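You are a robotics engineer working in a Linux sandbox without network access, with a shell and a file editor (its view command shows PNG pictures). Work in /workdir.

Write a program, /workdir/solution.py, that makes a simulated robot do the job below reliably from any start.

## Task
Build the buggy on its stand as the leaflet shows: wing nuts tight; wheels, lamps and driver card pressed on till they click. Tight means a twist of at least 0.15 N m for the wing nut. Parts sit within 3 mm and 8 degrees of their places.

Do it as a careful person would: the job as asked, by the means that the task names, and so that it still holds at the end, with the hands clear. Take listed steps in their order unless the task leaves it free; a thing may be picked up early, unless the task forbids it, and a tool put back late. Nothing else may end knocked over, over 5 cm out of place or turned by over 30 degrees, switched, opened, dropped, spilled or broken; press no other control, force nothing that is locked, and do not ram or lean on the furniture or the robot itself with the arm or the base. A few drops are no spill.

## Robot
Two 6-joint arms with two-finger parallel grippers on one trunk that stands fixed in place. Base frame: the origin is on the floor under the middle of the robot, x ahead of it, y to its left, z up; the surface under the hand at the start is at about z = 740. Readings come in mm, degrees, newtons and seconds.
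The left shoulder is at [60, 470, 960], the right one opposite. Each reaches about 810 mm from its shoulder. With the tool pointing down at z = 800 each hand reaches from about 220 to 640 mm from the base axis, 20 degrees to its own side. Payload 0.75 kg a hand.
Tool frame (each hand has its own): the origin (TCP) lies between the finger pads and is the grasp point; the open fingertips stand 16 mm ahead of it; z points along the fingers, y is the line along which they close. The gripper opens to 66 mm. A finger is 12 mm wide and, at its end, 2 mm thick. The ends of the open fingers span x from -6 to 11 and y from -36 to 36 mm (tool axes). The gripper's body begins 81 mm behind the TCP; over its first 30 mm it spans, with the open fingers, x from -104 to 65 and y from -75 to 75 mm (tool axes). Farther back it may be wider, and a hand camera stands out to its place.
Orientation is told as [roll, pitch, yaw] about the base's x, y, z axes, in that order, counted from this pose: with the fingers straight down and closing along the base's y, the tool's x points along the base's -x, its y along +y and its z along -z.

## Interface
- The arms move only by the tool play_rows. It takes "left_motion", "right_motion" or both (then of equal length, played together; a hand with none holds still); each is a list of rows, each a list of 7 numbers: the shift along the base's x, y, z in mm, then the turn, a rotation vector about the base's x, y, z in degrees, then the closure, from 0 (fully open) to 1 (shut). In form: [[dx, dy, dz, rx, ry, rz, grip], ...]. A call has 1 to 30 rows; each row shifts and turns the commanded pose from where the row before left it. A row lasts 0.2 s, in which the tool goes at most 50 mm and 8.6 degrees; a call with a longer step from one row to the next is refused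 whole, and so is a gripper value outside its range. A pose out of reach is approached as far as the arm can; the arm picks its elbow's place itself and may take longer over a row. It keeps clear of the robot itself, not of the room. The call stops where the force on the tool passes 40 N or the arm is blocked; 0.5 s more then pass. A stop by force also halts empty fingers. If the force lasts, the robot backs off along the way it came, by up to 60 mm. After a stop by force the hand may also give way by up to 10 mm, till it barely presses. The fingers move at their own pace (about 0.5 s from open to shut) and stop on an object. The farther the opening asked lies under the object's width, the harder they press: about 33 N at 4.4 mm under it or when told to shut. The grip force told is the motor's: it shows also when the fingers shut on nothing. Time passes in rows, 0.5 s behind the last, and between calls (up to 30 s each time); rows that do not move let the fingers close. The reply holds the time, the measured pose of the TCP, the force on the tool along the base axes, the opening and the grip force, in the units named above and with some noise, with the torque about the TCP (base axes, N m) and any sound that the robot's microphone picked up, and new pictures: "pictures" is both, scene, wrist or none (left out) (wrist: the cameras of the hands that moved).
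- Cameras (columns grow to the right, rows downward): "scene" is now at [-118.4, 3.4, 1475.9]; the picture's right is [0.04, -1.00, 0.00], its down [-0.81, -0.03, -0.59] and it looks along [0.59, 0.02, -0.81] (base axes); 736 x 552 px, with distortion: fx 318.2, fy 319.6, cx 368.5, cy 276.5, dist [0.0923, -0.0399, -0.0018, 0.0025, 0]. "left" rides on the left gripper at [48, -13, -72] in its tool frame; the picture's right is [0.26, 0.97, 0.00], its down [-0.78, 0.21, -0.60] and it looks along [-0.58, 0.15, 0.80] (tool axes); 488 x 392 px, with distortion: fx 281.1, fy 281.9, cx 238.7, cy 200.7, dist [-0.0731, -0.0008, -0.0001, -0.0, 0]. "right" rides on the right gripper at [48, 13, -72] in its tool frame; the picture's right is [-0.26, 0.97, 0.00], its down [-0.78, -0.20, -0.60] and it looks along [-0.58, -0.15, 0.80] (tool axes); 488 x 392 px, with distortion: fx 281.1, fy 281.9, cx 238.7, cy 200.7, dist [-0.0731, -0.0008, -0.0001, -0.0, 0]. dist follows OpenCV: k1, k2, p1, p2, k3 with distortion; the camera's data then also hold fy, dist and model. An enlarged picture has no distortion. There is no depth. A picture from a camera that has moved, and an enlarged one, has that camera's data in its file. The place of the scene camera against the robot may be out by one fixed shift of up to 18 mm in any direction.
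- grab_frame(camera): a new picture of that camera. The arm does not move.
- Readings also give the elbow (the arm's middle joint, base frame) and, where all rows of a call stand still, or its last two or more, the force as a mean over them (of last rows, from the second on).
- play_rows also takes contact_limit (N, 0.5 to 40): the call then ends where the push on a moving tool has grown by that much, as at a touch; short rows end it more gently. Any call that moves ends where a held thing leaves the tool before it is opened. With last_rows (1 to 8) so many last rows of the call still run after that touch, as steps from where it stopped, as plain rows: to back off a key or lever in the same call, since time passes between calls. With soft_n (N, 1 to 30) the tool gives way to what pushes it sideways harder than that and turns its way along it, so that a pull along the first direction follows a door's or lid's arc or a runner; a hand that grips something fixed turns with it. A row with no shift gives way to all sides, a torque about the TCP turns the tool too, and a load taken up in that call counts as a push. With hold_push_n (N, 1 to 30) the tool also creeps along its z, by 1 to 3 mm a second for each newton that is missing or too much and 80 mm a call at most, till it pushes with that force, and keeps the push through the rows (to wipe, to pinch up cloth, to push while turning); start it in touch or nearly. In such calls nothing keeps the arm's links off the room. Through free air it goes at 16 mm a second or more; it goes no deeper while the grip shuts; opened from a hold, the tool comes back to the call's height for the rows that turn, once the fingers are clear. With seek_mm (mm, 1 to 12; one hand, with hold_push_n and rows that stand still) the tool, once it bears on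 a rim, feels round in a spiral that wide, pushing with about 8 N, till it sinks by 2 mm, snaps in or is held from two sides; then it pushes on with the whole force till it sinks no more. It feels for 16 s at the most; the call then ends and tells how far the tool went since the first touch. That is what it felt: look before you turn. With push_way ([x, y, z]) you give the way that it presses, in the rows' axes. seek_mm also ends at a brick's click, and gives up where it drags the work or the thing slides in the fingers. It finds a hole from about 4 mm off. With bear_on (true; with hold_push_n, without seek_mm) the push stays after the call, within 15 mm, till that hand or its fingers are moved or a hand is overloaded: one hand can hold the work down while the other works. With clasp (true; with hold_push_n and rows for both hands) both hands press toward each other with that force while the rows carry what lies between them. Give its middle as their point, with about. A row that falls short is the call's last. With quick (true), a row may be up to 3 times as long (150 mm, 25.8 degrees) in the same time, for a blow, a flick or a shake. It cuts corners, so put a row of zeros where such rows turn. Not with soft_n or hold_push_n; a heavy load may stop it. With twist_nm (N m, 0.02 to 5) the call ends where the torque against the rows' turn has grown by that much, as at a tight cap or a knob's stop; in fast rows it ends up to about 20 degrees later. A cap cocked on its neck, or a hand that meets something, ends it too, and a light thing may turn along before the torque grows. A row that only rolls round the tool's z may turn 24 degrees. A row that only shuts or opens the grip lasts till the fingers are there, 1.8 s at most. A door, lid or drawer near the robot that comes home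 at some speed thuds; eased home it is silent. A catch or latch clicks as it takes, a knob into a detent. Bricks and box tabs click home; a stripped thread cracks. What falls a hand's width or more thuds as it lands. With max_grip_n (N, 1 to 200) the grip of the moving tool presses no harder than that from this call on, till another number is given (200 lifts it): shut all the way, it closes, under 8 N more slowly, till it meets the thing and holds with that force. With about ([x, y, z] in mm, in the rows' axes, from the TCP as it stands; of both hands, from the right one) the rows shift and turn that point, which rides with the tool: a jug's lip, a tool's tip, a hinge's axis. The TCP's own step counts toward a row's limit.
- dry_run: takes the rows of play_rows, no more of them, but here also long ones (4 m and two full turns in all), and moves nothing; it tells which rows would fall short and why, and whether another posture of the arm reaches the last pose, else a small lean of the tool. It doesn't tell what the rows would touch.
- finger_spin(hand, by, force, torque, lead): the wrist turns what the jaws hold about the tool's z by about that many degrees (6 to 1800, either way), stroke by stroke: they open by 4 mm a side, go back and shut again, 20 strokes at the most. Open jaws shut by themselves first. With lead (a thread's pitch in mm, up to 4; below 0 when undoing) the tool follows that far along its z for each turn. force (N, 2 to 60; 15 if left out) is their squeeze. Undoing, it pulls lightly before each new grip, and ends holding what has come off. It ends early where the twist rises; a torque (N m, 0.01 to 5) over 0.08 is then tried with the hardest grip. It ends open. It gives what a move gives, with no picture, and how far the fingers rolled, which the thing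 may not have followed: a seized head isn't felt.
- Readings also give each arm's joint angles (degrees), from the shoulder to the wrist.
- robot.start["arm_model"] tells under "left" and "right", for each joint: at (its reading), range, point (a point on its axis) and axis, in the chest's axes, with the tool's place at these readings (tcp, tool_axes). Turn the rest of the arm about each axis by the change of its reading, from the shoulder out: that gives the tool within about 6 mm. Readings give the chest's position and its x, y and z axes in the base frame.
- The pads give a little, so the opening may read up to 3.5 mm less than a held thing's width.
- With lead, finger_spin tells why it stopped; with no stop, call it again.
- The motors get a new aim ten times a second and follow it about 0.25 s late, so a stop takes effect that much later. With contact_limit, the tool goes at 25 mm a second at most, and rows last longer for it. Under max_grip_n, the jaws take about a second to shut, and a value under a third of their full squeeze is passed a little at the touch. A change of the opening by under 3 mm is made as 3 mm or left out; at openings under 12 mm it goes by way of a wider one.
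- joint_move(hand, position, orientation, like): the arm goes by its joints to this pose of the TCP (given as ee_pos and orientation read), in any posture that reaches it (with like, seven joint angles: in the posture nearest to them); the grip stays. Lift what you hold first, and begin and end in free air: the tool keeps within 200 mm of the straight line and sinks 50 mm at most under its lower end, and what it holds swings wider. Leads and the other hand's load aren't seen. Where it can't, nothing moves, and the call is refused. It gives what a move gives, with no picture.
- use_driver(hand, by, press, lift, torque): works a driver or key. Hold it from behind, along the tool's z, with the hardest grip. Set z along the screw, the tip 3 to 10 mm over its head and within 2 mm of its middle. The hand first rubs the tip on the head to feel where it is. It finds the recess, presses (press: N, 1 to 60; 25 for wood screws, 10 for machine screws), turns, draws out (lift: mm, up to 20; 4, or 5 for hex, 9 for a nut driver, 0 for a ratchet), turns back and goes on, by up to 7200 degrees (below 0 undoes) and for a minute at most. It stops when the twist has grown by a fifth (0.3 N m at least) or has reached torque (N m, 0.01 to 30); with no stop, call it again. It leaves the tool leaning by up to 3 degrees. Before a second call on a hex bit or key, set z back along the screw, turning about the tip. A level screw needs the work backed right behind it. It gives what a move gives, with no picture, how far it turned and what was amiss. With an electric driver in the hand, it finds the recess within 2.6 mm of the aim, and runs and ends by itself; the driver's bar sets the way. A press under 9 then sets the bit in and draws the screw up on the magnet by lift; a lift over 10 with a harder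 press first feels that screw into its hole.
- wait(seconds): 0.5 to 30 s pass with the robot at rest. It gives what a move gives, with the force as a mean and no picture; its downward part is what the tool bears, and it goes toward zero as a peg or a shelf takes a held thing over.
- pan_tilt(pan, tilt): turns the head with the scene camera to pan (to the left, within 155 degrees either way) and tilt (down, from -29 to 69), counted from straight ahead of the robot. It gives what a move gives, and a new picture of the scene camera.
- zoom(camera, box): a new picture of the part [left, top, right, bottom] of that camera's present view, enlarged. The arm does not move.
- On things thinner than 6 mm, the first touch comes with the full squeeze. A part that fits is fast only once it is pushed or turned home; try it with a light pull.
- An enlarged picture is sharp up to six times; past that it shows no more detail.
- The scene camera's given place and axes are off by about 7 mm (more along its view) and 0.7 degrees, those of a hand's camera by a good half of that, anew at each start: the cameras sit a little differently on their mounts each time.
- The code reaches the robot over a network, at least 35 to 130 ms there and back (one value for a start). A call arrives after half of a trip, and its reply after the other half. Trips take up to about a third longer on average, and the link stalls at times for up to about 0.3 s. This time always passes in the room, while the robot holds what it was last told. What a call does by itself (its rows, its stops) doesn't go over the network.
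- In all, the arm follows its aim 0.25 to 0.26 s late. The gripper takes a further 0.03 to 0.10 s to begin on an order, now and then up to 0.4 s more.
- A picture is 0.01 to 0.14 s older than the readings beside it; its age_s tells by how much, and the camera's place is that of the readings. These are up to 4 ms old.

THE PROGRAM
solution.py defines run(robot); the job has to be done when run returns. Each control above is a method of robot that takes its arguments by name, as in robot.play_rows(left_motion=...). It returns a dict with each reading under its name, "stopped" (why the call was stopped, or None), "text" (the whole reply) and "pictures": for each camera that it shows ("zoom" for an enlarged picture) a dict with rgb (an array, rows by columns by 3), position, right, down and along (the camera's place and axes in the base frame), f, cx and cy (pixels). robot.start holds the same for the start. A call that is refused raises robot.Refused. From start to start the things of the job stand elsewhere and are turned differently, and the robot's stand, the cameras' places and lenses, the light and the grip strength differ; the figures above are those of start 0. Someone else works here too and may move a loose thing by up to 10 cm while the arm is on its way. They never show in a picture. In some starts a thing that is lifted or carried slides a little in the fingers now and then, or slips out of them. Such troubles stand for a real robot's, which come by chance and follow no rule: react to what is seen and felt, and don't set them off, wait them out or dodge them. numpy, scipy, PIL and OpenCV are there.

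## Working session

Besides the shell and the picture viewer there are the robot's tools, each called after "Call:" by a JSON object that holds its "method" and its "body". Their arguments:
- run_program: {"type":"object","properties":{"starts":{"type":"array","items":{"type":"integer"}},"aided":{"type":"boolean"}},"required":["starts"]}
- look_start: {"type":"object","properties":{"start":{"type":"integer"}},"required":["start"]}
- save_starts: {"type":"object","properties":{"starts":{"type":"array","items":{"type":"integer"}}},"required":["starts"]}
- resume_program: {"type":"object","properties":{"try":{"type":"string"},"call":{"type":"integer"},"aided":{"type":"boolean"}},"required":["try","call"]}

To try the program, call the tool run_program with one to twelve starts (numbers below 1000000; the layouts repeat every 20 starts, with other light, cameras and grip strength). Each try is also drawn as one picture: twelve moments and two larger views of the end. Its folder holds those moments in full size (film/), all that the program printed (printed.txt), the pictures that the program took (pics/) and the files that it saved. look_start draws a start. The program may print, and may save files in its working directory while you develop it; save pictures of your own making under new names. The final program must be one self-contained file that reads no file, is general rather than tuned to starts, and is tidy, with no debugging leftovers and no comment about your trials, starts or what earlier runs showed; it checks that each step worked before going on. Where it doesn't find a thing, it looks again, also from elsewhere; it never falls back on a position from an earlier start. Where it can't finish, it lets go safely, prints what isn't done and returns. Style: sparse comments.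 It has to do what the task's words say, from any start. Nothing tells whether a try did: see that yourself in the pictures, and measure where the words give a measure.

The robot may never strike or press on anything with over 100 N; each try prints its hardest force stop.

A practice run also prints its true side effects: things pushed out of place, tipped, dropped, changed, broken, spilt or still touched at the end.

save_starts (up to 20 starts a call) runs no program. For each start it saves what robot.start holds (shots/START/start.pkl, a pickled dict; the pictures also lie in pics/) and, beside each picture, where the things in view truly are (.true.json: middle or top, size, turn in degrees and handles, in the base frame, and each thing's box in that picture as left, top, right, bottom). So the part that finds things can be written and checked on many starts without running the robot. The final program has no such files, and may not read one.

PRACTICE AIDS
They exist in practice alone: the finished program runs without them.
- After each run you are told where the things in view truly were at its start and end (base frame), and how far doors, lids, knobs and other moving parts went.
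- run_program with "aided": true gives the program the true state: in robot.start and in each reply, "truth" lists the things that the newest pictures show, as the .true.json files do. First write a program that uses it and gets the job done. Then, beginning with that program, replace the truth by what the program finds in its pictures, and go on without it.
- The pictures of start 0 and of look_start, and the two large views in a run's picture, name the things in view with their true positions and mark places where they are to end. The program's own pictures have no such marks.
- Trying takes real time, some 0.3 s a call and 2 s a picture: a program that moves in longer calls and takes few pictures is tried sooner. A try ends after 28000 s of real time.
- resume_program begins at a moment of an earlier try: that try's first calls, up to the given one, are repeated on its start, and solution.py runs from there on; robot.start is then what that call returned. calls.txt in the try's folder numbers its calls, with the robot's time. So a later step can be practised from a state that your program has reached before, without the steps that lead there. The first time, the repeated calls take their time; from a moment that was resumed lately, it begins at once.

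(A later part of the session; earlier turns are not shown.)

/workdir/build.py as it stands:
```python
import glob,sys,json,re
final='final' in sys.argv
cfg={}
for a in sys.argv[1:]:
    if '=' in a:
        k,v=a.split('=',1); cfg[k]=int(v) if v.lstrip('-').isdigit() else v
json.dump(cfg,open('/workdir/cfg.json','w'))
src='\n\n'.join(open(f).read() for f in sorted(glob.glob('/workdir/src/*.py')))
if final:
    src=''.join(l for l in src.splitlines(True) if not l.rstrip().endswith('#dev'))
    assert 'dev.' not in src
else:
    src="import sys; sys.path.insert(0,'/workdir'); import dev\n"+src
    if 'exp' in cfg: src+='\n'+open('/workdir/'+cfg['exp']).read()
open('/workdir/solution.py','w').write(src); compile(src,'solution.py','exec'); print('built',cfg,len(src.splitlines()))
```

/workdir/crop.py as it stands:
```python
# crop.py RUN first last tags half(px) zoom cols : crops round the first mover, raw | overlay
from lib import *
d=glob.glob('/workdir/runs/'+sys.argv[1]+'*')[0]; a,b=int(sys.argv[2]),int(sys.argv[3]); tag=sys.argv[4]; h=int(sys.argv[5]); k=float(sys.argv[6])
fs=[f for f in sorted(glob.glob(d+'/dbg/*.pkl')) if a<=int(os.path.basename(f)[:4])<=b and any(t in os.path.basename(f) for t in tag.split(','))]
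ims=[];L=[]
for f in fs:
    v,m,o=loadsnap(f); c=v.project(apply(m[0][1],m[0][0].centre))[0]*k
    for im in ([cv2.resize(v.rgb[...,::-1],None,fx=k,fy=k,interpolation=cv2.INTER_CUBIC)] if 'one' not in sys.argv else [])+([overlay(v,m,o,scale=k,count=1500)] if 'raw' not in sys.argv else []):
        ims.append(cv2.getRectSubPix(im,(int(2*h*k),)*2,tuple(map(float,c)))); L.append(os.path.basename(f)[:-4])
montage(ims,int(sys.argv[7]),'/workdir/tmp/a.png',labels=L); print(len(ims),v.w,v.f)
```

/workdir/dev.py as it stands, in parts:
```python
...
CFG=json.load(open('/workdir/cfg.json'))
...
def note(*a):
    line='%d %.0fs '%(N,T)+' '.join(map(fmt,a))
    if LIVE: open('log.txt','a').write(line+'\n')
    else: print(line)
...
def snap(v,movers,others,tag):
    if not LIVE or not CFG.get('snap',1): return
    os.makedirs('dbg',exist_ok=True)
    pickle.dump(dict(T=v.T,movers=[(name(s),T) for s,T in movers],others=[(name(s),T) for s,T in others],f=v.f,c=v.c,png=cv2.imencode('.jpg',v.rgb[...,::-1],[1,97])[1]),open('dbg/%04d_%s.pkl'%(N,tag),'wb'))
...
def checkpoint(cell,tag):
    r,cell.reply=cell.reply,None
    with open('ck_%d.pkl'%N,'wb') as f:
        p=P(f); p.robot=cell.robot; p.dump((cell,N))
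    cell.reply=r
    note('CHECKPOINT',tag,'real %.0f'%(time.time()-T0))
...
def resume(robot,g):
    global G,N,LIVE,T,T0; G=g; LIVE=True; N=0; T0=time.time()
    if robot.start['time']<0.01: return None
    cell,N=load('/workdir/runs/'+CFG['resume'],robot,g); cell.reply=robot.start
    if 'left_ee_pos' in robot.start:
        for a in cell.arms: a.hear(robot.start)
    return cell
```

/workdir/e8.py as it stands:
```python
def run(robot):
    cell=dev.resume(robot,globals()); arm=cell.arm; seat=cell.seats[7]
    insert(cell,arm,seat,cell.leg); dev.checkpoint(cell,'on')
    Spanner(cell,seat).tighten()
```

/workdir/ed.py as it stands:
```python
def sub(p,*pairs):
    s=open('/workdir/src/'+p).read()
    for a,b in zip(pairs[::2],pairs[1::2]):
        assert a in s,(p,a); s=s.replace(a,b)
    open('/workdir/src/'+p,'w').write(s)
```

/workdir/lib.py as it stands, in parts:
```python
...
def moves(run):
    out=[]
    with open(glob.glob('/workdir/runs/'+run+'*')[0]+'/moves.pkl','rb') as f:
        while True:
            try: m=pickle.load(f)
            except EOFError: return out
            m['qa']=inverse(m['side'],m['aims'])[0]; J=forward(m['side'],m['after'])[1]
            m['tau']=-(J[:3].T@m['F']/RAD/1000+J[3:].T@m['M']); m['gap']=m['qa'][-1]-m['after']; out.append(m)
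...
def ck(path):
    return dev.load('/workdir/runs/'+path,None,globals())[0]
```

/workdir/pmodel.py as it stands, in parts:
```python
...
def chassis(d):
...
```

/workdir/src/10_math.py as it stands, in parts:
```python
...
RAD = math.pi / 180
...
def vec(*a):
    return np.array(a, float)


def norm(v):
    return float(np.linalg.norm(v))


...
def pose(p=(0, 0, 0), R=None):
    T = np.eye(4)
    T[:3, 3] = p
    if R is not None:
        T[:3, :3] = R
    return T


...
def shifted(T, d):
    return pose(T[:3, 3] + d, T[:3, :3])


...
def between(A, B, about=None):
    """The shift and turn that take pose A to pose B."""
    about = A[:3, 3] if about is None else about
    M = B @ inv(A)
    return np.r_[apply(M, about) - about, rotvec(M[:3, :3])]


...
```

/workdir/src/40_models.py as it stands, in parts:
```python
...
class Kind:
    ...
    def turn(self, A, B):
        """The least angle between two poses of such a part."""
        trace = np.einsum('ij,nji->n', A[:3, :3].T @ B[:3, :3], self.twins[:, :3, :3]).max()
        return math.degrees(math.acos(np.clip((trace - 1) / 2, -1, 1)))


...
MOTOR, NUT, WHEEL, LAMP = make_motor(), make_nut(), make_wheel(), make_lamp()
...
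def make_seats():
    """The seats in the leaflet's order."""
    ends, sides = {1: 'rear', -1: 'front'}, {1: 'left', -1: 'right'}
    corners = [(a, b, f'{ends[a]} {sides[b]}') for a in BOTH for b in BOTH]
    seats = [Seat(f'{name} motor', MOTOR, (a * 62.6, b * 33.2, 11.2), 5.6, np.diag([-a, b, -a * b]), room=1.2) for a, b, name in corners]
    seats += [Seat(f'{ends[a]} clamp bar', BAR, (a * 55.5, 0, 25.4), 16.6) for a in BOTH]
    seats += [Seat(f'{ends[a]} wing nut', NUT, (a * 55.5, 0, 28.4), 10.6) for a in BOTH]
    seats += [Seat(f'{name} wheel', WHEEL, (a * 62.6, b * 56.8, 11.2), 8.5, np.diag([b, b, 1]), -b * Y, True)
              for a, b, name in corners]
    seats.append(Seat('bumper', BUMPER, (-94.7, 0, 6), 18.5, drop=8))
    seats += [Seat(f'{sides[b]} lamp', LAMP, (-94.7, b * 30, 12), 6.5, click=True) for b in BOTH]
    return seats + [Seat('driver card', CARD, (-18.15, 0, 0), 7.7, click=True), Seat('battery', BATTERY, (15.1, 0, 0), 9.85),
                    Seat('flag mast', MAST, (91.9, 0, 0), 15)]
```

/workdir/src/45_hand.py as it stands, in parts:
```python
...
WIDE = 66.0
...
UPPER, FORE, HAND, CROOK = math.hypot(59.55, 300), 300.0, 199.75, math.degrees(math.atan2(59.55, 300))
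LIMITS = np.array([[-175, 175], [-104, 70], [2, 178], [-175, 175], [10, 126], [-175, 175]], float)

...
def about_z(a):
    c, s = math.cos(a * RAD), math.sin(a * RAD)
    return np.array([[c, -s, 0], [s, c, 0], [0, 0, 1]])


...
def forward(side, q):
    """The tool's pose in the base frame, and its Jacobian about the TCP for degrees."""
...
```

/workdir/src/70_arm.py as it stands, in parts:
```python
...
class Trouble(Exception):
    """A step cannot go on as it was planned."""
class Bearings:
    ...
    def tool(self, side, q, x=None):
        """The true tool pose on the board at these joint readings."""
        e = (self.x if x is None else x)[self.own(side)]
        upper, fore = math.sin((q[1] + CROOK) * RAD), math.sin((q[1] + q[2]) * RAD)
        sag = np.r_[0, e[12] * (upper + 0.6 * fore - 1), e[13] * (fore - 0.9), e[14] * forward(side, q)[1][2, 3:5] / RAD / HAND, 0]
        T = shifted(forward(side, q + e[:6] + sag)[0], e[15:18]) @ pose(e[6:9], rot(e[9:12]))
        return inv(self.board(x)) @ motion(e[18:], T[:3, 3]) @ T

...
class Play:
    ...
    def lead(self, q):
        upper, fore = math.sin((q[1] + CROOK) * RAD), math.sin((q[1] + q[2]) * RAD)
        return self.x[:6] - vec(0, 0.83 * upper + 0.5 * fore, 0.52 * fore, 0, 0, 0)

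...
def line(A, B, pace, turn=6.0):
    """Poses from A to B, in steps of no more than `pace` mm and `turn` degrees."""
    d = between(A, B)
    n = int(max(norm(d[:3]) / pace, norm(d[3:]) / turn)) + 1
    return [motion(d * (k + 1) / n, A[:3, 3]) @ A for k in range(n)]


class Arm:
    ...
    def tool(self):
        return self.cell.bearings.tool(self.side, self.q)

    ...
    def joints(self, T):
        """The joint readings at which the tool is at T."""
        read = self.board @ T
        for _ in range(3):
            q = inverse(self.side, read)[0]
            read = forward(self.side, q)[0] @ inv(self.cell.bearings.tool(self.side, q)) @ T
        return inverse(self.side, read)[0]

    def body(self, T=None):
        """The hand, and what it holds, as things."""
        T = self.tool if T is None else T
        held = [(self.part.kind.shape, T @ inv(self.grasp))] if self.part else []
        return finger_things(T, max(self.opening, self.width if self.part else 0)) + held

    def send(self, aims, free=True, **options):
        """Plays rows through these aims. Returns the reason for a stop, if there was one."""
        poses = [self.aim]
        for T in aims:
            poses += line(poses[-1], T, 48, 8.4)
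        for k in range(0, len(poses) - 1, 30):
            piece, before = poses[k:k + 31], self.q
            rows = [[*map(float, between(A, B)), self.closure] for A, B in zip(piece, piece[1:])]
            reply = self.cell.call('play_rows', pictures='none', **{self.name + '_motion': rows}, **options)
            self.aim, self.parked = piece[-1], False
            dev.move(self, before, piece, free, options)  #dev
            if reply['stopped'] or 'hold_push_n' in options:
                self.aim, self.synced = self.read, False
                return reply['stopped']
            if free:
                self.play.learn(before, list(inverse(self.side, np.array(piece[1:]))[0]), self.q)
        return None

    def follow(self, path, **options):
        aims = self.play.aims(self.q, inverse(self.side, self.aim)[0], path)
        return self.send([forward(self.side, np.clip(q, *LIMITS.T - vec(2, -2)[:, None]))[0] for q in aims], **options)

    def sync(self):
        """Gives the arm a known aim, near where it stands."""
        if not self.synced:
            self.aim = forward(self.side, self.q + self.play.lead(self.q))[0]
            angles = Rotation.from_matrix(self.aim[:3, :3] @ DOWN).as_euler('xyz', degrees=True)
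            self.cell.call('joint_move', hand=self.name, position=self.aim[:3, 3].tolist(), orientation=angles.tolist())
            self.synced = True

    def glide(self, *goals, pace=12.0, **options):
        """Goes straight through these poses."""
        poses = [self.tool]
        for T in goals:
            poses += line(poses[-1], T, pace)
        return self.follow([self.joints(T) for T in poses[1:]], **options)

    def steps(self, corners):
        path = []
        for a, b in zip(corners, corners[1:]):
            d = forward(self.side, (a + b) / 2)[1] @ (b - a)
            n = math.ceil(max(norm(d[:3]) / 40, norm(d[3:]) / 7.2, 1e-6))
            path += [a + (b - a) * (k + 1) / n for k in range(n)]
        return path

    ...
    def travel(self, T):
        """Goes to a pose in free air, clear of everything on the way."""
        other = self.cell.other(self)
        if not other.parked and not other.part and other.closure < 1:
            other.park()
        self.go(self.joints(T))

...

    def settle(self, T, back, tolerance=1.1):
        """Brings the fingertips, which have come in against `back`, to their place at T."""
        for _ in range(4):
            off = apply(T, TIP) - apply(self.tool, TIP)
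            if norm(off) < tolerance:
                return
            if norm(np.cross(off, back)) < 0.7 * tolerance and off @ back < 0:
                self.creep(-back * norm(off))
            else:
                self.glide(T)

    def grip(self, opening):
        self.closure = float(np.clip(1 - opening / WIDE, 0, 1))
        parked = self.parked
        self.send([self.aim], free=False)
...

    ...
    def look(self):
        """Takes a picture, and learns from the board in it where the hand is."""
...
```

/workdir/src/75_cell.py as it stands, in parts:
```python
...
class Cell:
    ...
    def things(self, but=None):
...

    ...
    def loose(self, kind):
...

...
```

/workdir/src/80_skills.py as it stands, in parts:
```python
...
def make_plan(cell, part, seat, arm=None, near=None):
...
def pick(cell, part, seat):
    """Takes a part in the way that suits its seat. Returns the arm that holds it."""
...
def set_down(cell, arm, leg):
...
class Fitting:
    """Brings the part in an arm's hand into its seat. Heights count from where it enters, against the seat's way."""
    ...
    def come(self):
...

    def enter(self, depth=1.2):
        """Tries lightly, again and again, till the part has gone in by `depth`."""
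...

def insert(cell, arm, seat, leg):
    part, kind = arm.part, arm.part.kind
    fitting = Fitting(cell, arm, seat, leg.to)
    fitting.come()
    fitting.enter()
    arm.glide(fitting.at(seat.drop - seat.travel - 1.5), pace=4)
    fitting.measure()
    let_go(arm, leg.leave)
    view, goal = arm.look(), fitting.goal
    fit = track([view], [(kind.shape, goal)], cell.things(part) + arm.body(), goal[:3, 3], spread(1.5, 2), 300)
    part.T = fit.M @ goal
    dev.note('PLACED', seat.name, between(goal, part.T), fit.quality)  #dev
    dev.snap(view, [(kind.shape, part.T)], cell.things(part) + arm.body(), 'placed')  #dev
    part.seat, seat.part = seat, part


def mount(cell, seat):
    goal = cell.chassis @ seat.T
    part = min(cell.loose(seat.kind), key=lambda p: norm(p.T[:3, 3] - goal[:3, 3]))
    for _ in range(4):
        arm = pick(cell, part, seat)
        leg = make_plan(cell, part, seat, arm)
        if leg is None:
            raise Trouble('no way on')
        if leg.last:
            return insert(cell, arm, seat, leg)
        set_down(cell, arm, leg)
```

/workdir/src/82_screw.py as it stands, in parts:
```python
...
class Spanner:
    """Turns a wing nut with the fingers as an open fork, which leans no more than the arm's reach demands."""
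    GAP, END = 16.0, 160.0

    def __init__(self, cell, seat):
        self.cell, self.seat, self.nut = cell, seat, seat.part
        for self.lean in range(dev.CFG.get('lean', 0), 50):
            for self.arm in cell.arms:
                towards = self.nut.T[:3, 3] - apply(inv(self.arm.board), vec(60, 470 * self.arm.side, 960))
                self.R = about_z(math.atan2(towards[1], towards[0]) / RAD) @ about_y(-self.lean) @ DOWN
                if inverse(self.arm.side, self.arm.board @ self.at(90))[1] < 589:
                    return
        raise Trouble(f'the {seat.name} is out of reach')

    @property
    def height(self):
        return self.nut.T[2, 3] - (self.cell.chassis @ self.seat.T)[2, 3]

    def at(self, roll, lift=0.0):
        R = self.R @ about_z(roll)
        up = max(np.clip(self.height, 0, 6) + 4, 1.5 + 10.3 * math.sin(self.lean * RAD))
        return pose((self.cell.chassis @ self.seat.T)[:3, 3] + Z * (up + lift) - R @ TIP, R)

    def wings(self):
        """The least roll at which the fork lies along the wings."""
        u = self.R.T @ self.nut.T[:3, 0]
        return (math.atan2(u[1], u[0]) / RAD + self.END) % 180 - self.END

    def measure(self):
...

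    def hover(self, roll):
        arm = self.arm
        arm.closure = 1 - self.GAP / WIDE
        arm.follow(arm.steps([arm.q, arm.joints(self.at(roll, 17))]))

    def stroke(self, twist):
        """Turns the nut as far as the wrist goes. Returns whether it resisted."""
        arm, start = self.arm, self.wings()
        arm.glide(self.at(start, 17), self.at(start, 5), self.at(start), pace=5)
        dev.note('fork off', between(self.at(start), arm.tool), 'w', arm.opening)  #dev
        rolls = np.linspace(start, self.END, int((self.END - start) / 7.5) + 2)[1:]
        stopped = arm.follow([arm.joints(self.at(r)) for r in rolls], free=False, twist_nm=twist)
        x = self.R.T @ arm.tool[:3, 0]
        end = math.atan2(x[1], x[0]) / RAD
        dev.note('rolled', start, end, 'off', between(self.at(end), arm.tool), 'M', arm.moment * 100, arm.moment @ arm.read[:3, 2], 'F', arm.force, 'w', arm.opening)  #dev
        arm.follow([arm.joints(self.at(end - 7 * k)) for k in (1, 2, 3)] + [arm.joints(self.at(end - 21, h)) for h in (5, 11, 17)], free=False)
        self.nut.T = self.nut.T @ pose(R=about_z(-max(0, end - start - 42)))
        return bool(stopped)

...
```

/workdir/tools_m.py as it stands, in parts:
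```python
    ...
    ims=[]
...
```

```bash
cd /workdir; python - <<'EOF'
import sys; sys.path.insert(0,'/workdir')
from ed import sub
sub('40_models.py',"(a * 55.5, 0, 28.4), 10.6)","(a * 55.5, 0, 28.4), 10.6, drop=6)")
sub('80_skills.py',"view, goal = arm.look(), fitting.goal\n","view, goal = arm.look(), shifted(fitting.goal, Z * 4.5 * (kind is NUT))\n")
EOF
python build.py exp=e8.py resume=023_start12/ck_204.pkl lean=22
```

```text
built {'exp': 'e8.py', 'resume': '023_start12/ck_204.pkl', 'lean': 22} 1893
```

Call:
{"method": "resume_program", "body": {"try": "023_start12", "call": 204}}

```text
start 12: the program ran to its end; ended at 534 s after 81 calls; force stops 0; side effects: none; picture: runs/027_start12/film.png
truly, at the start (base frame, mm): yellow drive motor middle [355.0, 282.0, 760.0], turned 0.0 degrees; yellow drive motor middle [485.0, 282.0, 760.0], turned 180.0 degrees; yellow drive motor middle [355.0, -182.0, 760.0], turned 0.0 degrees; yellow drive motor middle [485.0, -182.0, 760.0], turned -180.0 degrees; teal clamp bar middle [407.0, 390.0, 760.0], turned -90.0 degrees; teal clamp bar middle [459.0, 390.0, 760.0], turned -90.0 degrees; grey bumper middle [479.0, 467.0, 755.0], turned 180.0 degrees; block battery middle [409.0, -246.0, 773.0], turned 46.0 degrees; flag mast middle [530.0, -303.0, 801.0], turned -90.0 degrees; red wheel middle [313.0, 184.0, 775.0], turned 0.0 degrees; red wheel middle [403.0, 184.0, 775.0], turned -180.0 degrees; red wheel middle [313.0, -84.0, 775.0], turned 0.0 degrees; red wheel middle [403.0, -84.0, 775.0], turned 180.0 degrees; wing nut middle [371.0, 399.0, 755.0], turned -50.0 degrees; amber lamp middle [373.0, -368.0, 756.0], turned -81.0 degrees; wing nut middle [307.0, 403.0, 755.0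], turned -132.0 degrees
truly, at the end (base frame, mm): yellow drive motor middle [394.0, 89.0, 781.0], turned 0.0 degrees; yellow drive motor middle [477.0, 89.0, 781.0], turned -180.0 degrees; yellow drive motor middle [394.0, 9.0, 781.0], turned 0.0 degrees; yellow drive motor middle [477.0, 10.0, 781.0], turned 180.0 degrees; teal clamp bar middle [381.0, 48.0, 795.0], turned 89.0 degrees; teal clamp bar middle [491.0, 50.0, 795.0], turned -90.0 degrees; grey bumper middle [479.0, 467.0, 755.0], turned 179.0 degrees; block battery middle [409.0, -246.0, 773.0], turned 46.0 degrees; flag mast middle [530.0, -303.0, 801.0], turned -90.0 degrees; red wheel middle [313.0, 184.0, 775.0], turned 0.0 degrees; red wheel middle [403.0, 184.0, 775.0], turned 180.0 degrees; red wheel middle [313.0, -84.0, 775.0], turned 0.0 degrees; red wheel middle [403.0, -84.0, 775.0], turned -180.0 degrees; wing nut middle [371.0, 399.0, 755.0], turned -50.0 degrees; amber lamp middle [373.0, -368.0, 756.0], turned -81.0 degrees; wing nut middle [380.0, 49.0, 806.0], turned -85.0 degrees
```

```bash
cd /workdir; grep -v -e ' look ' -e ' chassis ' -e ' load ' -e 'fork off' -e CHECKP runs/027_start12/log.txt | cut -c1-200 | tail -50
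```

```text
206 277s    seen aside [-1.1 0.2 0.0] h [32.1] turn [-0.1 1.6 0.0] F [7.4 -10.6 -2.4]
207 279s    glide aside [-1.7 1.3 0.0] h [3.9] turn [0.0 0.3 -0.1] F [-7.9 8.2 1.5]
208 279s    seen aside [-1.6 1.3 0.0] h [3.0] turn [-0.7 -0.2 -0.0] F [-7.9 8.2 1.5]
209 280s    creep aside [-1.0 0.7 0.0] h [1.2] turn [-0.7 -0.3 0.0] F [-8.7 10.0 1.4]
210 281s    stroke aside [-0.4 0.1 0.0] h [-3.3] turn [-0.7 -0.2 -0.1] F [-8.8 10.0 1.9]
211 281s    seen aside [-0.4 0.2 0.0] h [-3.3] turn [-1.1 -0.2 -0.0] F [-8.8 10.0 1.9]
211 281s ENTERED front wing nut 0
213 282s    seen aside [-0.2 0.5 0.0] h [-5.8] turn [0.1 0.3 0.0] F [-7.8 11.5 1.1]
216 285s PLACED front wing nut [-0.1 -0.0 -0.6 -1.0 -0.3 0.0] 0.75
218 288s nut [-55.3 0.1 32.6] turned 0.85 tilt 0.45 0.77 1
220 296s rolled -53.73 159.55 off [2.4 -0.6 4.2 -0.5 -0.2 -0.1] M [-10.0 0.0 15.0] -0.16 F [3.3 -6.3 -3.1] w 16.00
223 304s nut [-55.7 1.1 32.3] turned -0.25 tilt 0.19 0.74 1
225 316s rolled -62.02 159.50 off [4.5 -0.4 5.2 -0.7 -0.5 -0.0] M [-10.0 -4.0 15.0] -0.15 F [4.6 -5.9 -3.0] w 16.00
228 325s nut [-55.7 0.1 31.8] turned -3.09 tilt 0.89 0.72 1
230 338s rolled -59.32 159.65 off [4.0 0.9 6.3 -0.8 -0.4 -0.1] M [5.0 6.0 10.0] -0.10 F [4.9 -7.0 -1.7] w 15.60
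233 346s nut [-55.7 0.9 31.5] turned 0.24 tilt 0.48 0.73 1
235 354s rolled -62.84 159.40 off [4.2 0.3 5.3 -0.9 -0.6 -0.0] M [-2.0 17.0 21.0] -0.25 F [6.2 -8.2 -1.7] w 16.00
238 362s nut [-55.7 0.1 31.1] turned -0.99 tilt 0.38 0.75 1
240 375s rolled -61.47 159.48 off [5.2 0.2 5.3 -0.9 -0.6 -0.0] M [3.0 6.0 8.0] -0.08 F [5.5 -8.6 -1.2] w 16.00
243 383s nut [-55.6 0.3 30.4] turned 1.45 tilt 1.11 0.75 1
245 392s rolled -63.81 159.19 off [4.8 0.0 5.1 -1.0 -0.5 -0.1] M [-20.0 1.0 17.0] -0.21 F [2.3 -3.8 -2.2] w 16.00
248 400s nut [-55.6 0.3 29.9] turned -1.24 tilt 0.70 0.74 1
250 413s rolled -61.71 159.68 off [4.1 -0.5 5.4 -1.0 -0.6 -0.0] M [4.0 4.0 11.0] -0.10 F [5.0 -6.2 -1.7] w 16.00
253 421s nut [-55.7 0.1 29.7] turned -2.72 tilt 0.66 0.74 1
255 432s rolled -59.52 159.64 off [4.8 -0.4 5.1 -0.7 -0.6 0.0] M [0.0 8.0 10.0] -0.12 F [5.1 -8.2 -1.3] w 16.00
258 440s nut [-55.5 0.1 29.1] turned -0.32 tilt 1.74 0.74 1
260 450s rolled -61.80 159.45 off [5.4 0.3 4.6 -0.8 -0.5 -0.0] M [-5.0 1.0 13.0] -0.13 F [4.5 -7.7 -3.1] w 16.00
263 458s nut [-55.6 0.2 28.8] turned 1.28 tilt 0.96 0.74 1
265 472s rolled -64.08 159.32 off [5.7 1.1 4.4 -1.0 -0.8 0.0] M [2.0 2.0 13.0] -0.12 F [7.1 -10.3 -3.4] w 15.60
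268 480s nut [-55.6 -0.1 28.2] turned 8.11 tilt 0.75 0.79 1
271 490s rolled -70.61 159.47 off [3.9 -0.7 4.3 -0.9 -0.6 -0.0] M [-14.0 1.0 15.0] -0.17 F [3.4 -4.6 -2.4] w 16.00
274 498s nut [-55.6 -0.3 27.9] turned -1.30 tilt 0.95 0.73 1
276 507s rolled -61.54 159.32 off [4.5 -0.5 4.2 -0.6 -0.4 -0.0] M [8.0 7.0 11.0] -0.10 F [4.6 -5.9 -2.1] w 16.40
279 515s nut [-55.8 -0.1 27.8] turned 2.36 tilt 1.04 0.77 1
281 525s STOP stopped in row 22 (left hand): the torque grew by the amount asked; the commanded pose is now the measured one
281 525s key stopped in row 22 (left hand) the torque grew by the amount asked; the commanded pose is now the measured one
281 525s rolled -65.05 77.86 off [1.0 0.3 1.1 -0.6 -0.1 -0.1] M [7.0 3.0 -4.0] 0.04 F [1.7 -0.7 0.0] w 17.20
282 527s STOP stopped in row 3 (left hand): the held thing left the tool; the commanded pose is now the measured one
282 527s key stopped in row 3 (left hand) the held thing left the tool; the commanded pose is now the measured one
285 534s nut [-55.2 -0.2 27.7] turned 6.03 tilt 0.31 0.79 1
```

```bash
cd /workdir; cat > t38.py <<'EOF'
from lib import *
ms=moves('027_start12')
for m in ms:
    if 219<=m['n']<=226:
        A=m['aims'][-1]; R=forward(m['side'],m['after'])[0]
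        print(m['n'],len(m['aims']),'gap',m['gap'],'off',between(A,R),'after',m['after'])
EOF
python t38.py; grep -e 'fork off' runs/027_start12/log.txt | head -3; sed -n 222,228p runs/027_start12/calls.txt | cut -c1-200; python crop.py 027 218 290 nut 70 2.5 7 raw
```

```text
219 8 gap [-0.32 -0.22 -0.19  0.15 -0.27 -0.3 ] off [-3.7   0.44 -3.44  0.55  0.41 -0.14] after [51.96 31.85 93.86  0.56 33.76 56.07]
220 30 gap [-0.1  -1.47  0.09 -0.07 -0.24 -0.45] off [ -2.99   2.24 -13.24   1.14   1.18   0.36] after [  52.38   30.73   96.31    0.17   30.76 -156.43]
221 7 gap [ 0.33 -1.71 -1.04 -0.05 -0.09  0.29] off [ -3.78   9.79 -21.71   2.31   1.66   0.09] after [  52.8    29.24   95.8    -0.83   33.39 -134.37]
222 29 gap [-0.24 -0.3  -0.9   0.63 -0.23 -0.22] off [-4.99  4.81 -8.11  1.4   0.53 -0.38] after [51.9  30.2  93.23 -0.18 36.18 65.33]
224 6 gap [ 0.31 -0.24 -0.21  0.42 -0.11 -0.53] off [ 1.52  4.04 -3.5   0.54  0.23  0.56] after [51.86 31.97 93.97  0.16 33.36 64.6 ]
225 31 gap [ 0.22 -1.35  0.05 -0.08  0.03 -0.3 ] off [ -0.2    3.23 -11.95   0.89   0.92   0.54] after [  52.26   30.7    96.31   -0.12   30.43 -156.26]
226 7 gap [ 0.55 -1.65 -1.15 -0.2   0.23  0.35] off [ -2.15  10.44 -21.32   2.03   1.57   0.33] after [  52.65   29.24   95.91   -0.68   33.   -134.39]
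219 290s fork off [-0.8 -0.1 0.9 -0.0 0.0 -0.1] w 15.60
224 306s fork off [1.3 0.8 0.3 -0.0 -0.2 0.1] w 15.60
229 327s fork off [0.8 1.2 0.6 0.0 -0.1 -0.2] w 15.60
222 304.4 s play_rows
223 304.5 s zoom
224 306.2 s play_rows
225 316.5 s play_rows
226 318.3 s play_rows
227 324.6 s play_rows
228 324.7 s zoom
14 488 246.9
```

View /workdir/tmp/a.png

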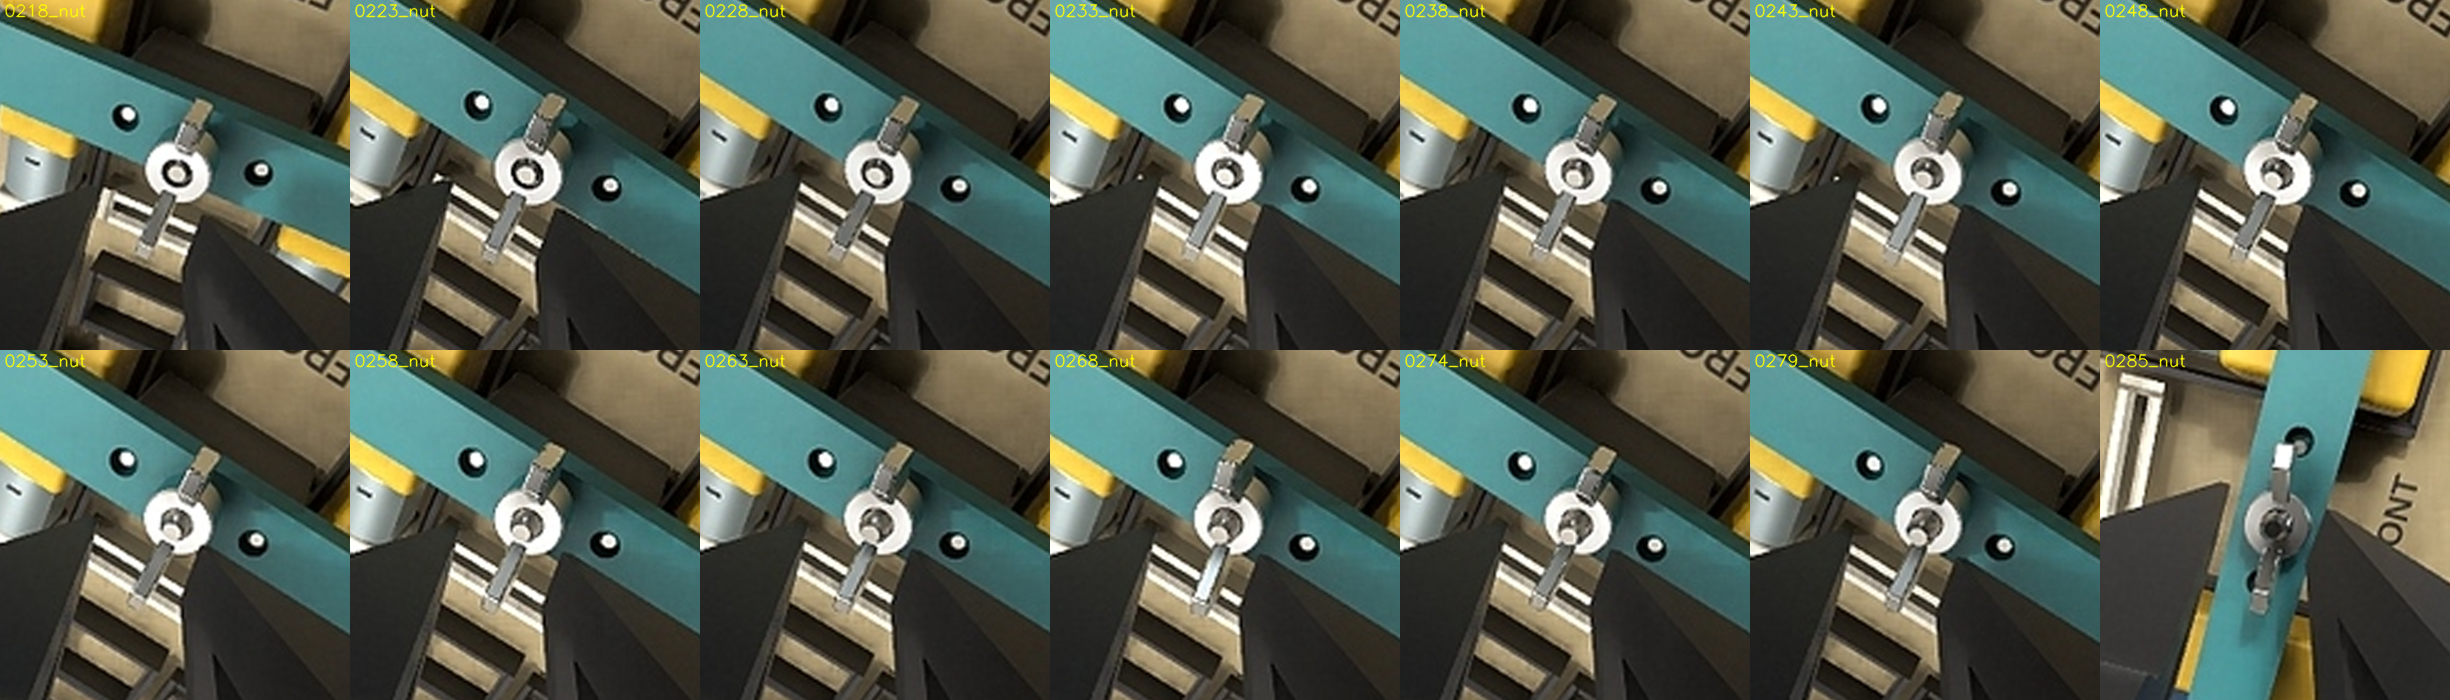

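```bash
cd /workdir; ls runs/027_start12/*.pkl | head -5; cat > t38.py <<'EOF'
from lib import *
dev.CFG['lean']=22
cell=ck('027_start12/ck_223.pkl'); s=Spanner(cell,cell.seats[7]); arm=s.arm
print(s.lean,arm.play.x,arm.play.lead(arm.q))
ms={m['n']:m for m in moves('027_start12')}
m=ms[225]
qs=np.array([arm.joints(s.at(r)) for r in np.linspace(-62,160,31)])
print(np.c_[qs[:,:5],m['qa'][:,:5]-qs[:,:5]][::3]); print(m['before'],m['after'])
EOF
python t38.py
```

```text
runs/027_start12/ck_216.pkl
runs/027_start12/ck_223.pkl
runs/027_start12/ck_228.pkl
runs/027_start12/ck_233.pkl
runs/027_start12/ck_238.pkl
22 [-0.   -0.06 -0.13  0.12 -0.17 -0.11  0.24  0.74  0.41  0.1   0.11  0.34] [-0.   -1.02 -0.56  0.12 -0.17 -0.11]
[[51.99 32.03 93.9   0.33 33.53  0.18 -0.3  -0.13  0.25 -0.28]
 [52.21 32.18 93.48 -0.23 33.86  0.22 -0.28 -0.97  0.06 -0.04]
 [52.48 32.26 93.27 -0.84 33.97  0.22 -0.29 -0.97  0.06 -0.04]
 [52.77 32.25 93.31 -1.42 33.85  0.22 -0.52 -0.57  0.06 -0.27]
 [53.03 32.15 93.58 -1.89 33.51  0.22 -1.71 -0.14  0.06 -0.27]
 [53.23 31.98 94.04 -2.2  33.    0.22 -1.75 -0.13  0.06 -0.27]
 [53.33 31.76 94.63 -2.28 32.39  0.22 -1.75 -0.13  0.06 -0.27]
 [53.32 31.53 95.26 -2.12 31.77  0.08 -1.74 -0.13  0.26 -0.27]
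 [53.21 31.33 95.83 -1.72 31.23 -0.25 -1.74 -0.13  0.26 -0.27]
 [53.   31.17 96.26 -1.14 30.87 -0.25 -1.74 -0.13  0.26 -0.27]
 [52.72 31.08 96.49 -0.46 30.72 -0.25 -1.73 -0.13  0.26 -0.27]]
[51.86 31.97 93.97  0.16 33.36 64.6 ] [  52.26   30.7    96.31   -0.12   30.43 -156.26]
```

```bash
cd /workdir; cat > e9.py <<'EOF'
def run(robot):
    cell=dev.resume(robot,globals()); s=Spanner(cell,cell.seats[7]); arm=s.arm; start=s.wings()
    def go(rolls,h,**o):
        arm.follow([arm.joints(s.at(r,h)) for r in rolls],free=False,**o)
        dev.note('  at',rolls[-1],h,o,'off',between(s.at(rolls[-1],h),arm.tool),'dq',(arm.q-arm.joints(s.at(rolls[-1],h)))*10,'F',arm.force)
    for o in ({},dict(twist_nm=0.3)):
        go(np.linspace(start,160,30)[1:],17,**o)
        go(np.linspace(160,start,30)[1:],17)
    arm.glide(s.at(start,5),s.at(start),pace=5)
    R=np.linspace(start,160,31)[1:]
    for k in range(6):
        go(R[5*k:5*k+5],0)
        v=arm.look(); dev.snap(v,[(NUT.shape,s.nut.T)],cell.things(s.nut)+arm.body(),'nut'); dev.note('   after look',between(s.at(R[5*k+4]),arm.tool))
EOF
python build.py exp=e9.py resume=027_start12/ck_223.pkl lean=22
```

```text
built {'exp': 'e9.py', 'resume': '027_start12/ck_223.pkl', 'lean': 22} 1902
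```

Call:
{"method": "resume_program", "body": {"try": "027_start12", "call": 223}}

```text
start 12: the program ran to its end; ended at 347 s after 17 calls; force stops 0; side effects: bg nut1 is still touched; picture: runs/028_start12/film.png
truly, at the start (base frame, mm): yellow drive motor middle [355.0, 282.0, 760.0], turned 0.0 degrees; yellow drive motor middle [485.0, 282.0, 760.0], turned 180.0 degrees; yellow drive motor middle [355.0, -182.0, 760.0], turned 0.0 degrees; yellow drive motor middle [485.0, -182.0, 760.0], turned -180.0 degrees; teal clamp bar middle [407.0, 390.0, 760.0], turned -90.0 degrees; teal clamp bar middle [459.0, 390.0, 760.0], turned -90.0 degrees; grey bumper middle [479.0, 467.0, 755.0], turned 180.0 degrees; block battery middle [409.0, -246.0, 773.0], turned 46.0 degrees; flag mast middle [530.0, -303.0, 801.0], turned -90.0 degrees; red wheel middle [313.0, 184.0, 775.0], turned 0.0 degrees; red wheel middle [403.0, 184.0, 775.0], turned -180.0 degrees; red wheel middle [313.0, -84.0, 775.0], turned 0.0 degrees; red wheel middle [403.0, -84.0, 775.0], turned 180.0 degrees; wing nut middle [371.0, 399.0, 755.0], turned -50.0 degrees; amber lamp middle [373.0, -368.0, 756.0], turned -81.0 degrees; wing nut middle [307.0, 403.0, 755.0], turned -132.0 degrees
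truly, at the end (base frame, mm): yellow drive motor middle [394.0, 90.0, 781.0], turned -1.0 degrees; yellow drive motor middle [477.0, 89.0, 781.0], turned 179.0 degrees; yellow drive motor middle [393.0, 11.0, 781.0], turned -1.0 degrees; yellow drive motor middle [475.0, 9.0, 781.0], turned 179.0 degrees; teal clamp bar middle [380.0, 50.0, 795.0], turned 89.0 degrees; teal clamp bar middle [490.0, 48.0, 795.0], turned -91.0 degrees; grey bumper middle [479.0, 467.0, 755.0], turned 180.0 degrees; block battery middle [409.0, -246.0, 773.0], turned 46.0 degrees; flag mast middle [530.0, -303.0, 801.0], turned -90.0 degrees; red wheel middle [313.0, 184.0, 775.0], turned 0.0 degrees; red wheel middle [403.0, 184.0, 775.0], turned 180.0 degrees; red wheel middle [313.0, -84.0, 775.0], turned 0.0 degrees; red wheel middle [403.0, -84.0, 775.0], turned -180.0 degrees; wing nut middle [371.0, 399.0, 755.0], turned -50.0 degrees; amber lamp middle [373.0, -368.0, 756.0], turned -81.0 degrees; wing nut middle [380.0, 51.0, 810.0], turned 4.0 degrees
```

```bash
cd /workdir; grep -v -e ' chassis ' -e ' load ' -e 'fork off' -e CHECKP runs/028_start12/log.txt | cut -c1-200 | tail -50;  python crop.py 028 218 290 nut 60 3 6 raw
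```

```text
224 311s   at 160.00 17 {} off [-1.2 0.3 -0.3 0.1 0.3 -0.2] dq [0.0 -0.2 0.3 3.8 2.4 -4.5] F [2.5 -5.8 -3.7]
225 318s   at -61.98 17 {} off [0.1 -0.8 0.4 -0.1 -0.1 -0.3] dq [0.1 0.2 -0.7 2.0 -0.9 -4.8] F [6.5 -10.1 -3.8]
226 328s   at 160.00 17 {'twist_nm': 0.3} off [-0.3 -0.3 0.1 -0.2 0.2 0.2] dq [-0.5 -0.2 0.2 4.4 -0.5 -1.2] F [4.3 -7.4 -4.3]
227 335s   at -61.98 17 {} off [-1.3 0.2 -0.4 0.2 0.3 -0.2] dq [0.5 0.2 -0.5 2.6 3.7 -3.0] F [2.7 -4.8 -4.5]
229 338s   at -24.99 0 {} off [1.4 -0.2 1.0 0.1 0.1 0.1] dq [-1.0 1.0 -4.6 -0.0 5.0 -0.2] F [-4.5 5.0 1.9]
230 338s look left [-0.3 -0.5 -0.1 0.1 -0.2 -0.1] [0.6 0.6 0.6 0.2 0.2 0.2] 0.52 174.09 0
230 338s    after look [1.2 -0.7 1.0 0.3 -0.1 -0.0]
231 340s   at 12.01 0 {} off [0.9 -0.5 1.2 -0.1 -0.2 0.5] dq [0.6 -0.6 -1.0 -5.3 -0.4 9.0] F [6.8 -9.2 -3.3]
232 340s look left [0.2 0.3 0.5 -0.0 0.1 -0.1] [0.4 0.4 0.4 0.1 0.1 0.1] 0.47 212.21 0
232 340s    after look [1.0 -0.3 1.6 -0.1 -0.1 0.4]
233 342s   at 49.01 0 {} off [1.0 0.4 -0.1 -0.2 0.1 0.3] dq [-1.5 0.2 0.1 1.7 -1.3 0.9] F [6.6 -6.7 -0.1]
234 342s look left [-0.1 -0.1 0.0 0.0 -0.1 0.2] [0.4 0.4 0.4 0.1 0.1 0.1] 0.57 149.18 0
234 342s    after look [1.1 0.4 -0.1 -0.2 -0.0 0.5]
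235 344s   at 86.01 0 {} off [1.6 1.2 0.9 -0.3 0.2 0.3] dq [-3.4 -1.5 1.1 6.0 -1.1 -4.3] F [6.2 -6.7 -3.3]
236 344s look left [0.2 -0.1 0.2 -0.0 0.1 0.0] [0.4 0.4 0.4 0.1 0.1 0.1] 0.48 218.73 0
236 344s    after look [1.7 1.2 1.1 -0.3 0.3 0.3]
237 345s   at 123.00 0 {} off [3.5 1.2 2.0 -0.4 -0.2 0.6] dq [-3.6 -1.9 0.2 -1.3 -2.5 3.4] F [7.0 -8.9 -3.2]
238 345s look left [0.4 -0.4 -0.1 -0.0 0.2 -0.0] [0.4 0.4 0.4 0.1 0.1 0.1] 0.63 234.98 0
238 345s    after look [3.7 0.8 2.0 -0.4 -0.1 0.6]
239 347s   at 160.00 0 {} off [4.7 -0.5 5.4 -1.0 -0.5 0.2] dq [-4.8 -4.7 -0.6 5.7 -5.3 -6.8] F [6.4 -8.9 -1.6]
240 347s look left [0.2 -0.0 -0.3 0.0 0.0 -0.1] [0.4 0.4 0.4 0.1 0.1 0.1] 0.64 246.81 0
240 347s    after look [4.8 -0.4 5.1 -0.9 -0.5 0.1]
6 488 246.9
```

View /workdir/tmp/a.png

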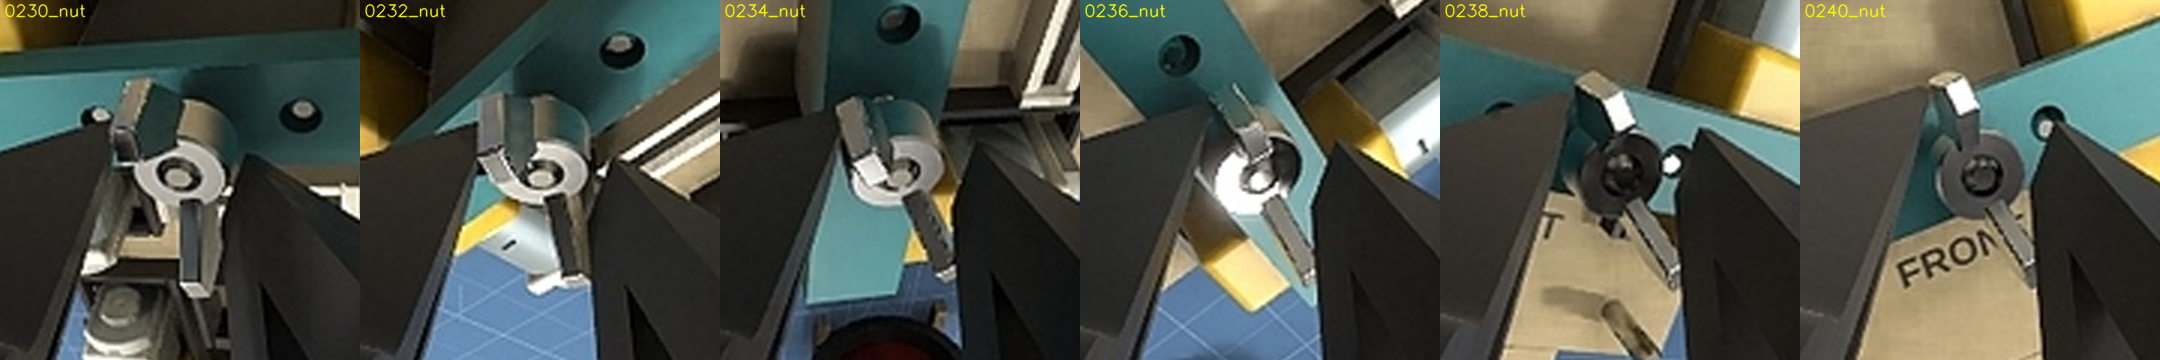

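```bash
cd /workdir
python - <<'EOF'
import sys; sys.path.insert(0,'/workdir')
from ed import sub
sub('70_arm.py',"def send(self, aims, free=True, **options):","def send(self, aims, free=True, turn=8.4, **options):","poses += line(poses[-1], T, 48, 8.4)","poses += line(poses[-1], T, 48, turn)",
"    def settle(self, T, back","""    def roll(self, degrees):
        count = int(abs(degrees) / 22) + 1
        return self.send([self.aim @ pose(R=about_z(degrees * (k + 1) / count)) for k in range(count)], False, 24)

    def pushing(self, force, at):
        \"\"\"What has to be added to the joints' aims for the hand to push with that force at a point.\"\"\"
        R = self.read[:3, :3] @ self.tool[:3, :3].T
        force, lever = R @ force, R @ (at - self.tool[:3, 3])
        J = forward(self.side, self.q)[1]
        return (J[:3].T @ force / RAD + J[3:].T @ np.cross(lever, force)) / 1000 / STIFFNESS

    def settle(self, T, back""")
sub('45_hand.py',"LIMITS = ","STIFFNESS = vec(0.75, 4.6, 4.0, 1.36, 0.645, 0.55)  # N m for a degree\nLIMITS = ")
sub('82_screw.py',"""    def hover(self, roll):
        arm = self.arm
        arm.closure = 1 - self.GAP / WIDE
        arm.follow(arm.steps([arm.q, arm.joints(self.at(roll, 17))]))

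""","""    @property
    def rolled(self):
        x = self.R.T @ self.arm.tool[:3, 0]
        return math.atan2(x[1], x[0]) / RAD

""")
s=open('/workdir/src/82_screw.py').read()
s=s[:s.index('    def stroke(')]+'''    def stroke(self):
        """Turns the nut as far as the wrist goes. Returns how far it followed before it resisted, or None."""
        arm, start, before = self.arm, self.wings(), self.nut.T
        if abs(start - self.rolled) > 25:
            arm.roll(start - self.rolled)
        arm.glide(self.at(start, 15), self.at(start, 5), self.at(start), pace=6)
        rolls = np.linspace(start, self.END, int((self.END - start) / 7.7) + 2)[1:]
        limit = dict(twist_nm=self.TWIST) if self.height < 2.2 else {}
        stopped = arm.follow([arm.joints(self.at(r, (start - r) / 150)) for r in rolls], free=False, **limit)
        end = self.rolled
        dev.note('rolled', start, end, 'off', between(self.at(end), arm.tool)[:3], 'w', arm.opening)  #dev
        if stopped or arm.opening > self.GAP + 0.6:
            arm.grip(self.GAP + 5)
        arm.follow([arm.joints(self.at(end - 7 * k, h)) for k, h in enumerate((0, 1, 5, 11, 17), 1)], free=False)
        self.nut.T = before @ pose(R=about_z(-max(0, end - start - 42)))
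        arm.closure = 1 - self.GAP / WIDE
        arm.sync()
        arm.roll(self.wings() - self.rolled)
        self.measure()
        return NUT.turn(before, self.nut.T) if stopped and end - start < 100 else None

    def tighten(self):
        arm = self.arm
        arm.closure = 1 - self.GAP / WIDE
        arm.travel(self.at(self.wings(), 22))
        self.measure()
        for _ in range(24):
            turned = self.stroke()
            if turned is not None and turned < 25 and self.height < 1.2:
                dev.note('TIGHT', turned, self.height)  #dev
                return
        raise Trouble(f'the {self.seat.name} does not come tight')
'''
s=s.replace("GAP, END = 16.0, 160.0","GAP, END, TWIST = 16.0, 160.0, 0.3")
open('/workdir/src/82_screw.py','w').write(s)
sub('80_skills.py',"            return insert(cell, arm, seat, leg)\n","            insert(cell, arm, seat, leg)\n            if seat.kind is NUT:\n                Spanner(cell, seat).tighten()\n            return\n")
EOF
cat > e10.py <<'EOF'
def run(robot):
    cell=dev.resume(robot,globals())
    Spanner(cell,cell.seats[7]).tighten()
    mount(cell,cell.seats[6]); dev.checkpoint(cell,'nuts')
    seat=cell.seats[10]; goal=cell.chassis@seat.T
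    part=min(cell.loose(WHEEL),key=lambda p:norm(p.T[:3,3]-goal[:3,3]))
    for _ in range(4):
        arm=pick(cell,part,seat)
        leg=make_plan(cell,part,seat,arm)
        dev.note('plan',leg.last,leg.cost,'z',leg.leave.T[:3,2]*10,leg.width)
        if leg.last: break
        set_down(cell,arm,leg)
    cell.leg=leg; cell.arm=arm
    f=Fitting(cell,arm,seat,leg.to); cell.f=f
    f.come(); dev.checkpoint(cell,'wheel over')
    f.enter(); dev.checkpoint(cell,'wheel entered')
EOF
python build.py exp=e10.py resume=027_start12/ck_285.pkl
```

```text
built {'exp': 'e10.py', 'resume': '027_start12/ck_285.pkl'} 1925
```

Call:
{"method": "resume_program", "body": {"try": "027_start12", "call": 285}}

```text
start 12: the program crashed; ended at 819 s after 150 calls; force stops 0; side effects: none; picture: runs/029_start12/film.png
truly, at the start (base frame, mm): yellow drive motor middle [355.0, 282.0, 760.0], turned 0.0 degrees; yellow drive motor middle [485.0, 282.0, 760.0], turned 180.0 degrees; yellow drive motor middle [355.0, -182.0, 760.0], turned 0.0 degrees; yellow drive motor middle [485.0, -182.0, 760.0], turned -180.0 degrees; teal clamp bar middle [407.0, 390.0, 760.0], turned -90.0 degrees; teal clamp bar middle [459.0, 390.0, 760.0], turned -90.0 degrees; grey bumper middle [479.0, 467.0, 755.0], turned 180.0 degrees; block battery middle [409.0, -246.0, 773.0], turned 46.0 degrees; flag mast middle [530.0, -303.0, 801.0], turned -90.0 degrees; red wheel middle [313.0, 184.0, 775.0], turned 0.0 degrees; red wheel middle [403.0, 184.0, 775.0], turned -180.0 degrees; red wheel middle [313.0, -84.0, 775.0], turned 0.0 degrees; red wheel middle [403.0, -84.0, 775.0], turned 180.0 degrees; wing nut middle [371.0, 399.0, 755.0], turned -50.0 degrees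; amber lamp middle [373.0, -368.0, 756.0], turned -81.0 degrees; wing nut middle [307.0, 403.0, 755.0], turned -132.0 degrees
truly, at the end (base frame, mm): yellow drive motor middle [400.0, 66.0, 781.0], turned 24.0 degrees; yellow drive motor middle [476.0, 100.0, 782.0], turned -156.0 degrees; yellow drive motor middle [433.0, -7.0, 786.0], turned 24.0 degrees; yellow drive motor middle [508.0, 28.0, 786.0], turned -156.0 degrees; teal clamp bar middle [404.0, 24.0, 797.0], turned 113.0 degrees; teal clamp bar middle [504.0, 71.0, 798.0], turned -67.0 degrees; grey bumper middle [479.0, 467.0, 755.0], turned 179.0 degrees; block battery middle [409.0, -246.0, 773.0], turned 46.0 degrees; flag mast middle [530.0, -303.0, 801.0], turned -90.0 degrees; red wheel middle [313.0, 184.0, 775.0], turned 0.0 degrees; red wheel middle [403.0, 184.0, 775.0], turned 180.0 degrees; red wheel middle [313.0, -84.0, 775.0], turned 0.0 degrees; red wheel middle [404.0, -84.0, 775.0], turned 180.0 degrees; wing nut middle [504.0, 70.0, 809.0], turned -120.0 degrees; amber lamp middle [373.0, -368.0, 756.0], turned -81.0 degrees; wing nut middle [403.0, 26.0, 808.0], turned -74.0 degrees
Traceback (most recent call last):
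  File "solution.py", line 1913, in run
    mount(cell,cell.seats[6]); dev.checkpoint(cell,'nuts')
    ~~~~~^^^^^^^^^^^^^^^^^^^^
  File "solution.py", line 1805, in mount
    Spanner(cell, seat).tighten()
    ~~~~~~~~~~~~~~~~~~~~~~~~~~~^^
  File "solution.py", line 1888, in tighten
    turned = self.stroke()
  File "solution.py", line 1879, in stroke
    self.measure()
    ~~~~~~~~~~~~^^
  File "solution.py", line 1853, in measure
    raise Trouble(f'the {self.seat.name} is not on its stud')
<run_path>.Trouble: the rear wing nut is not on its stud
```

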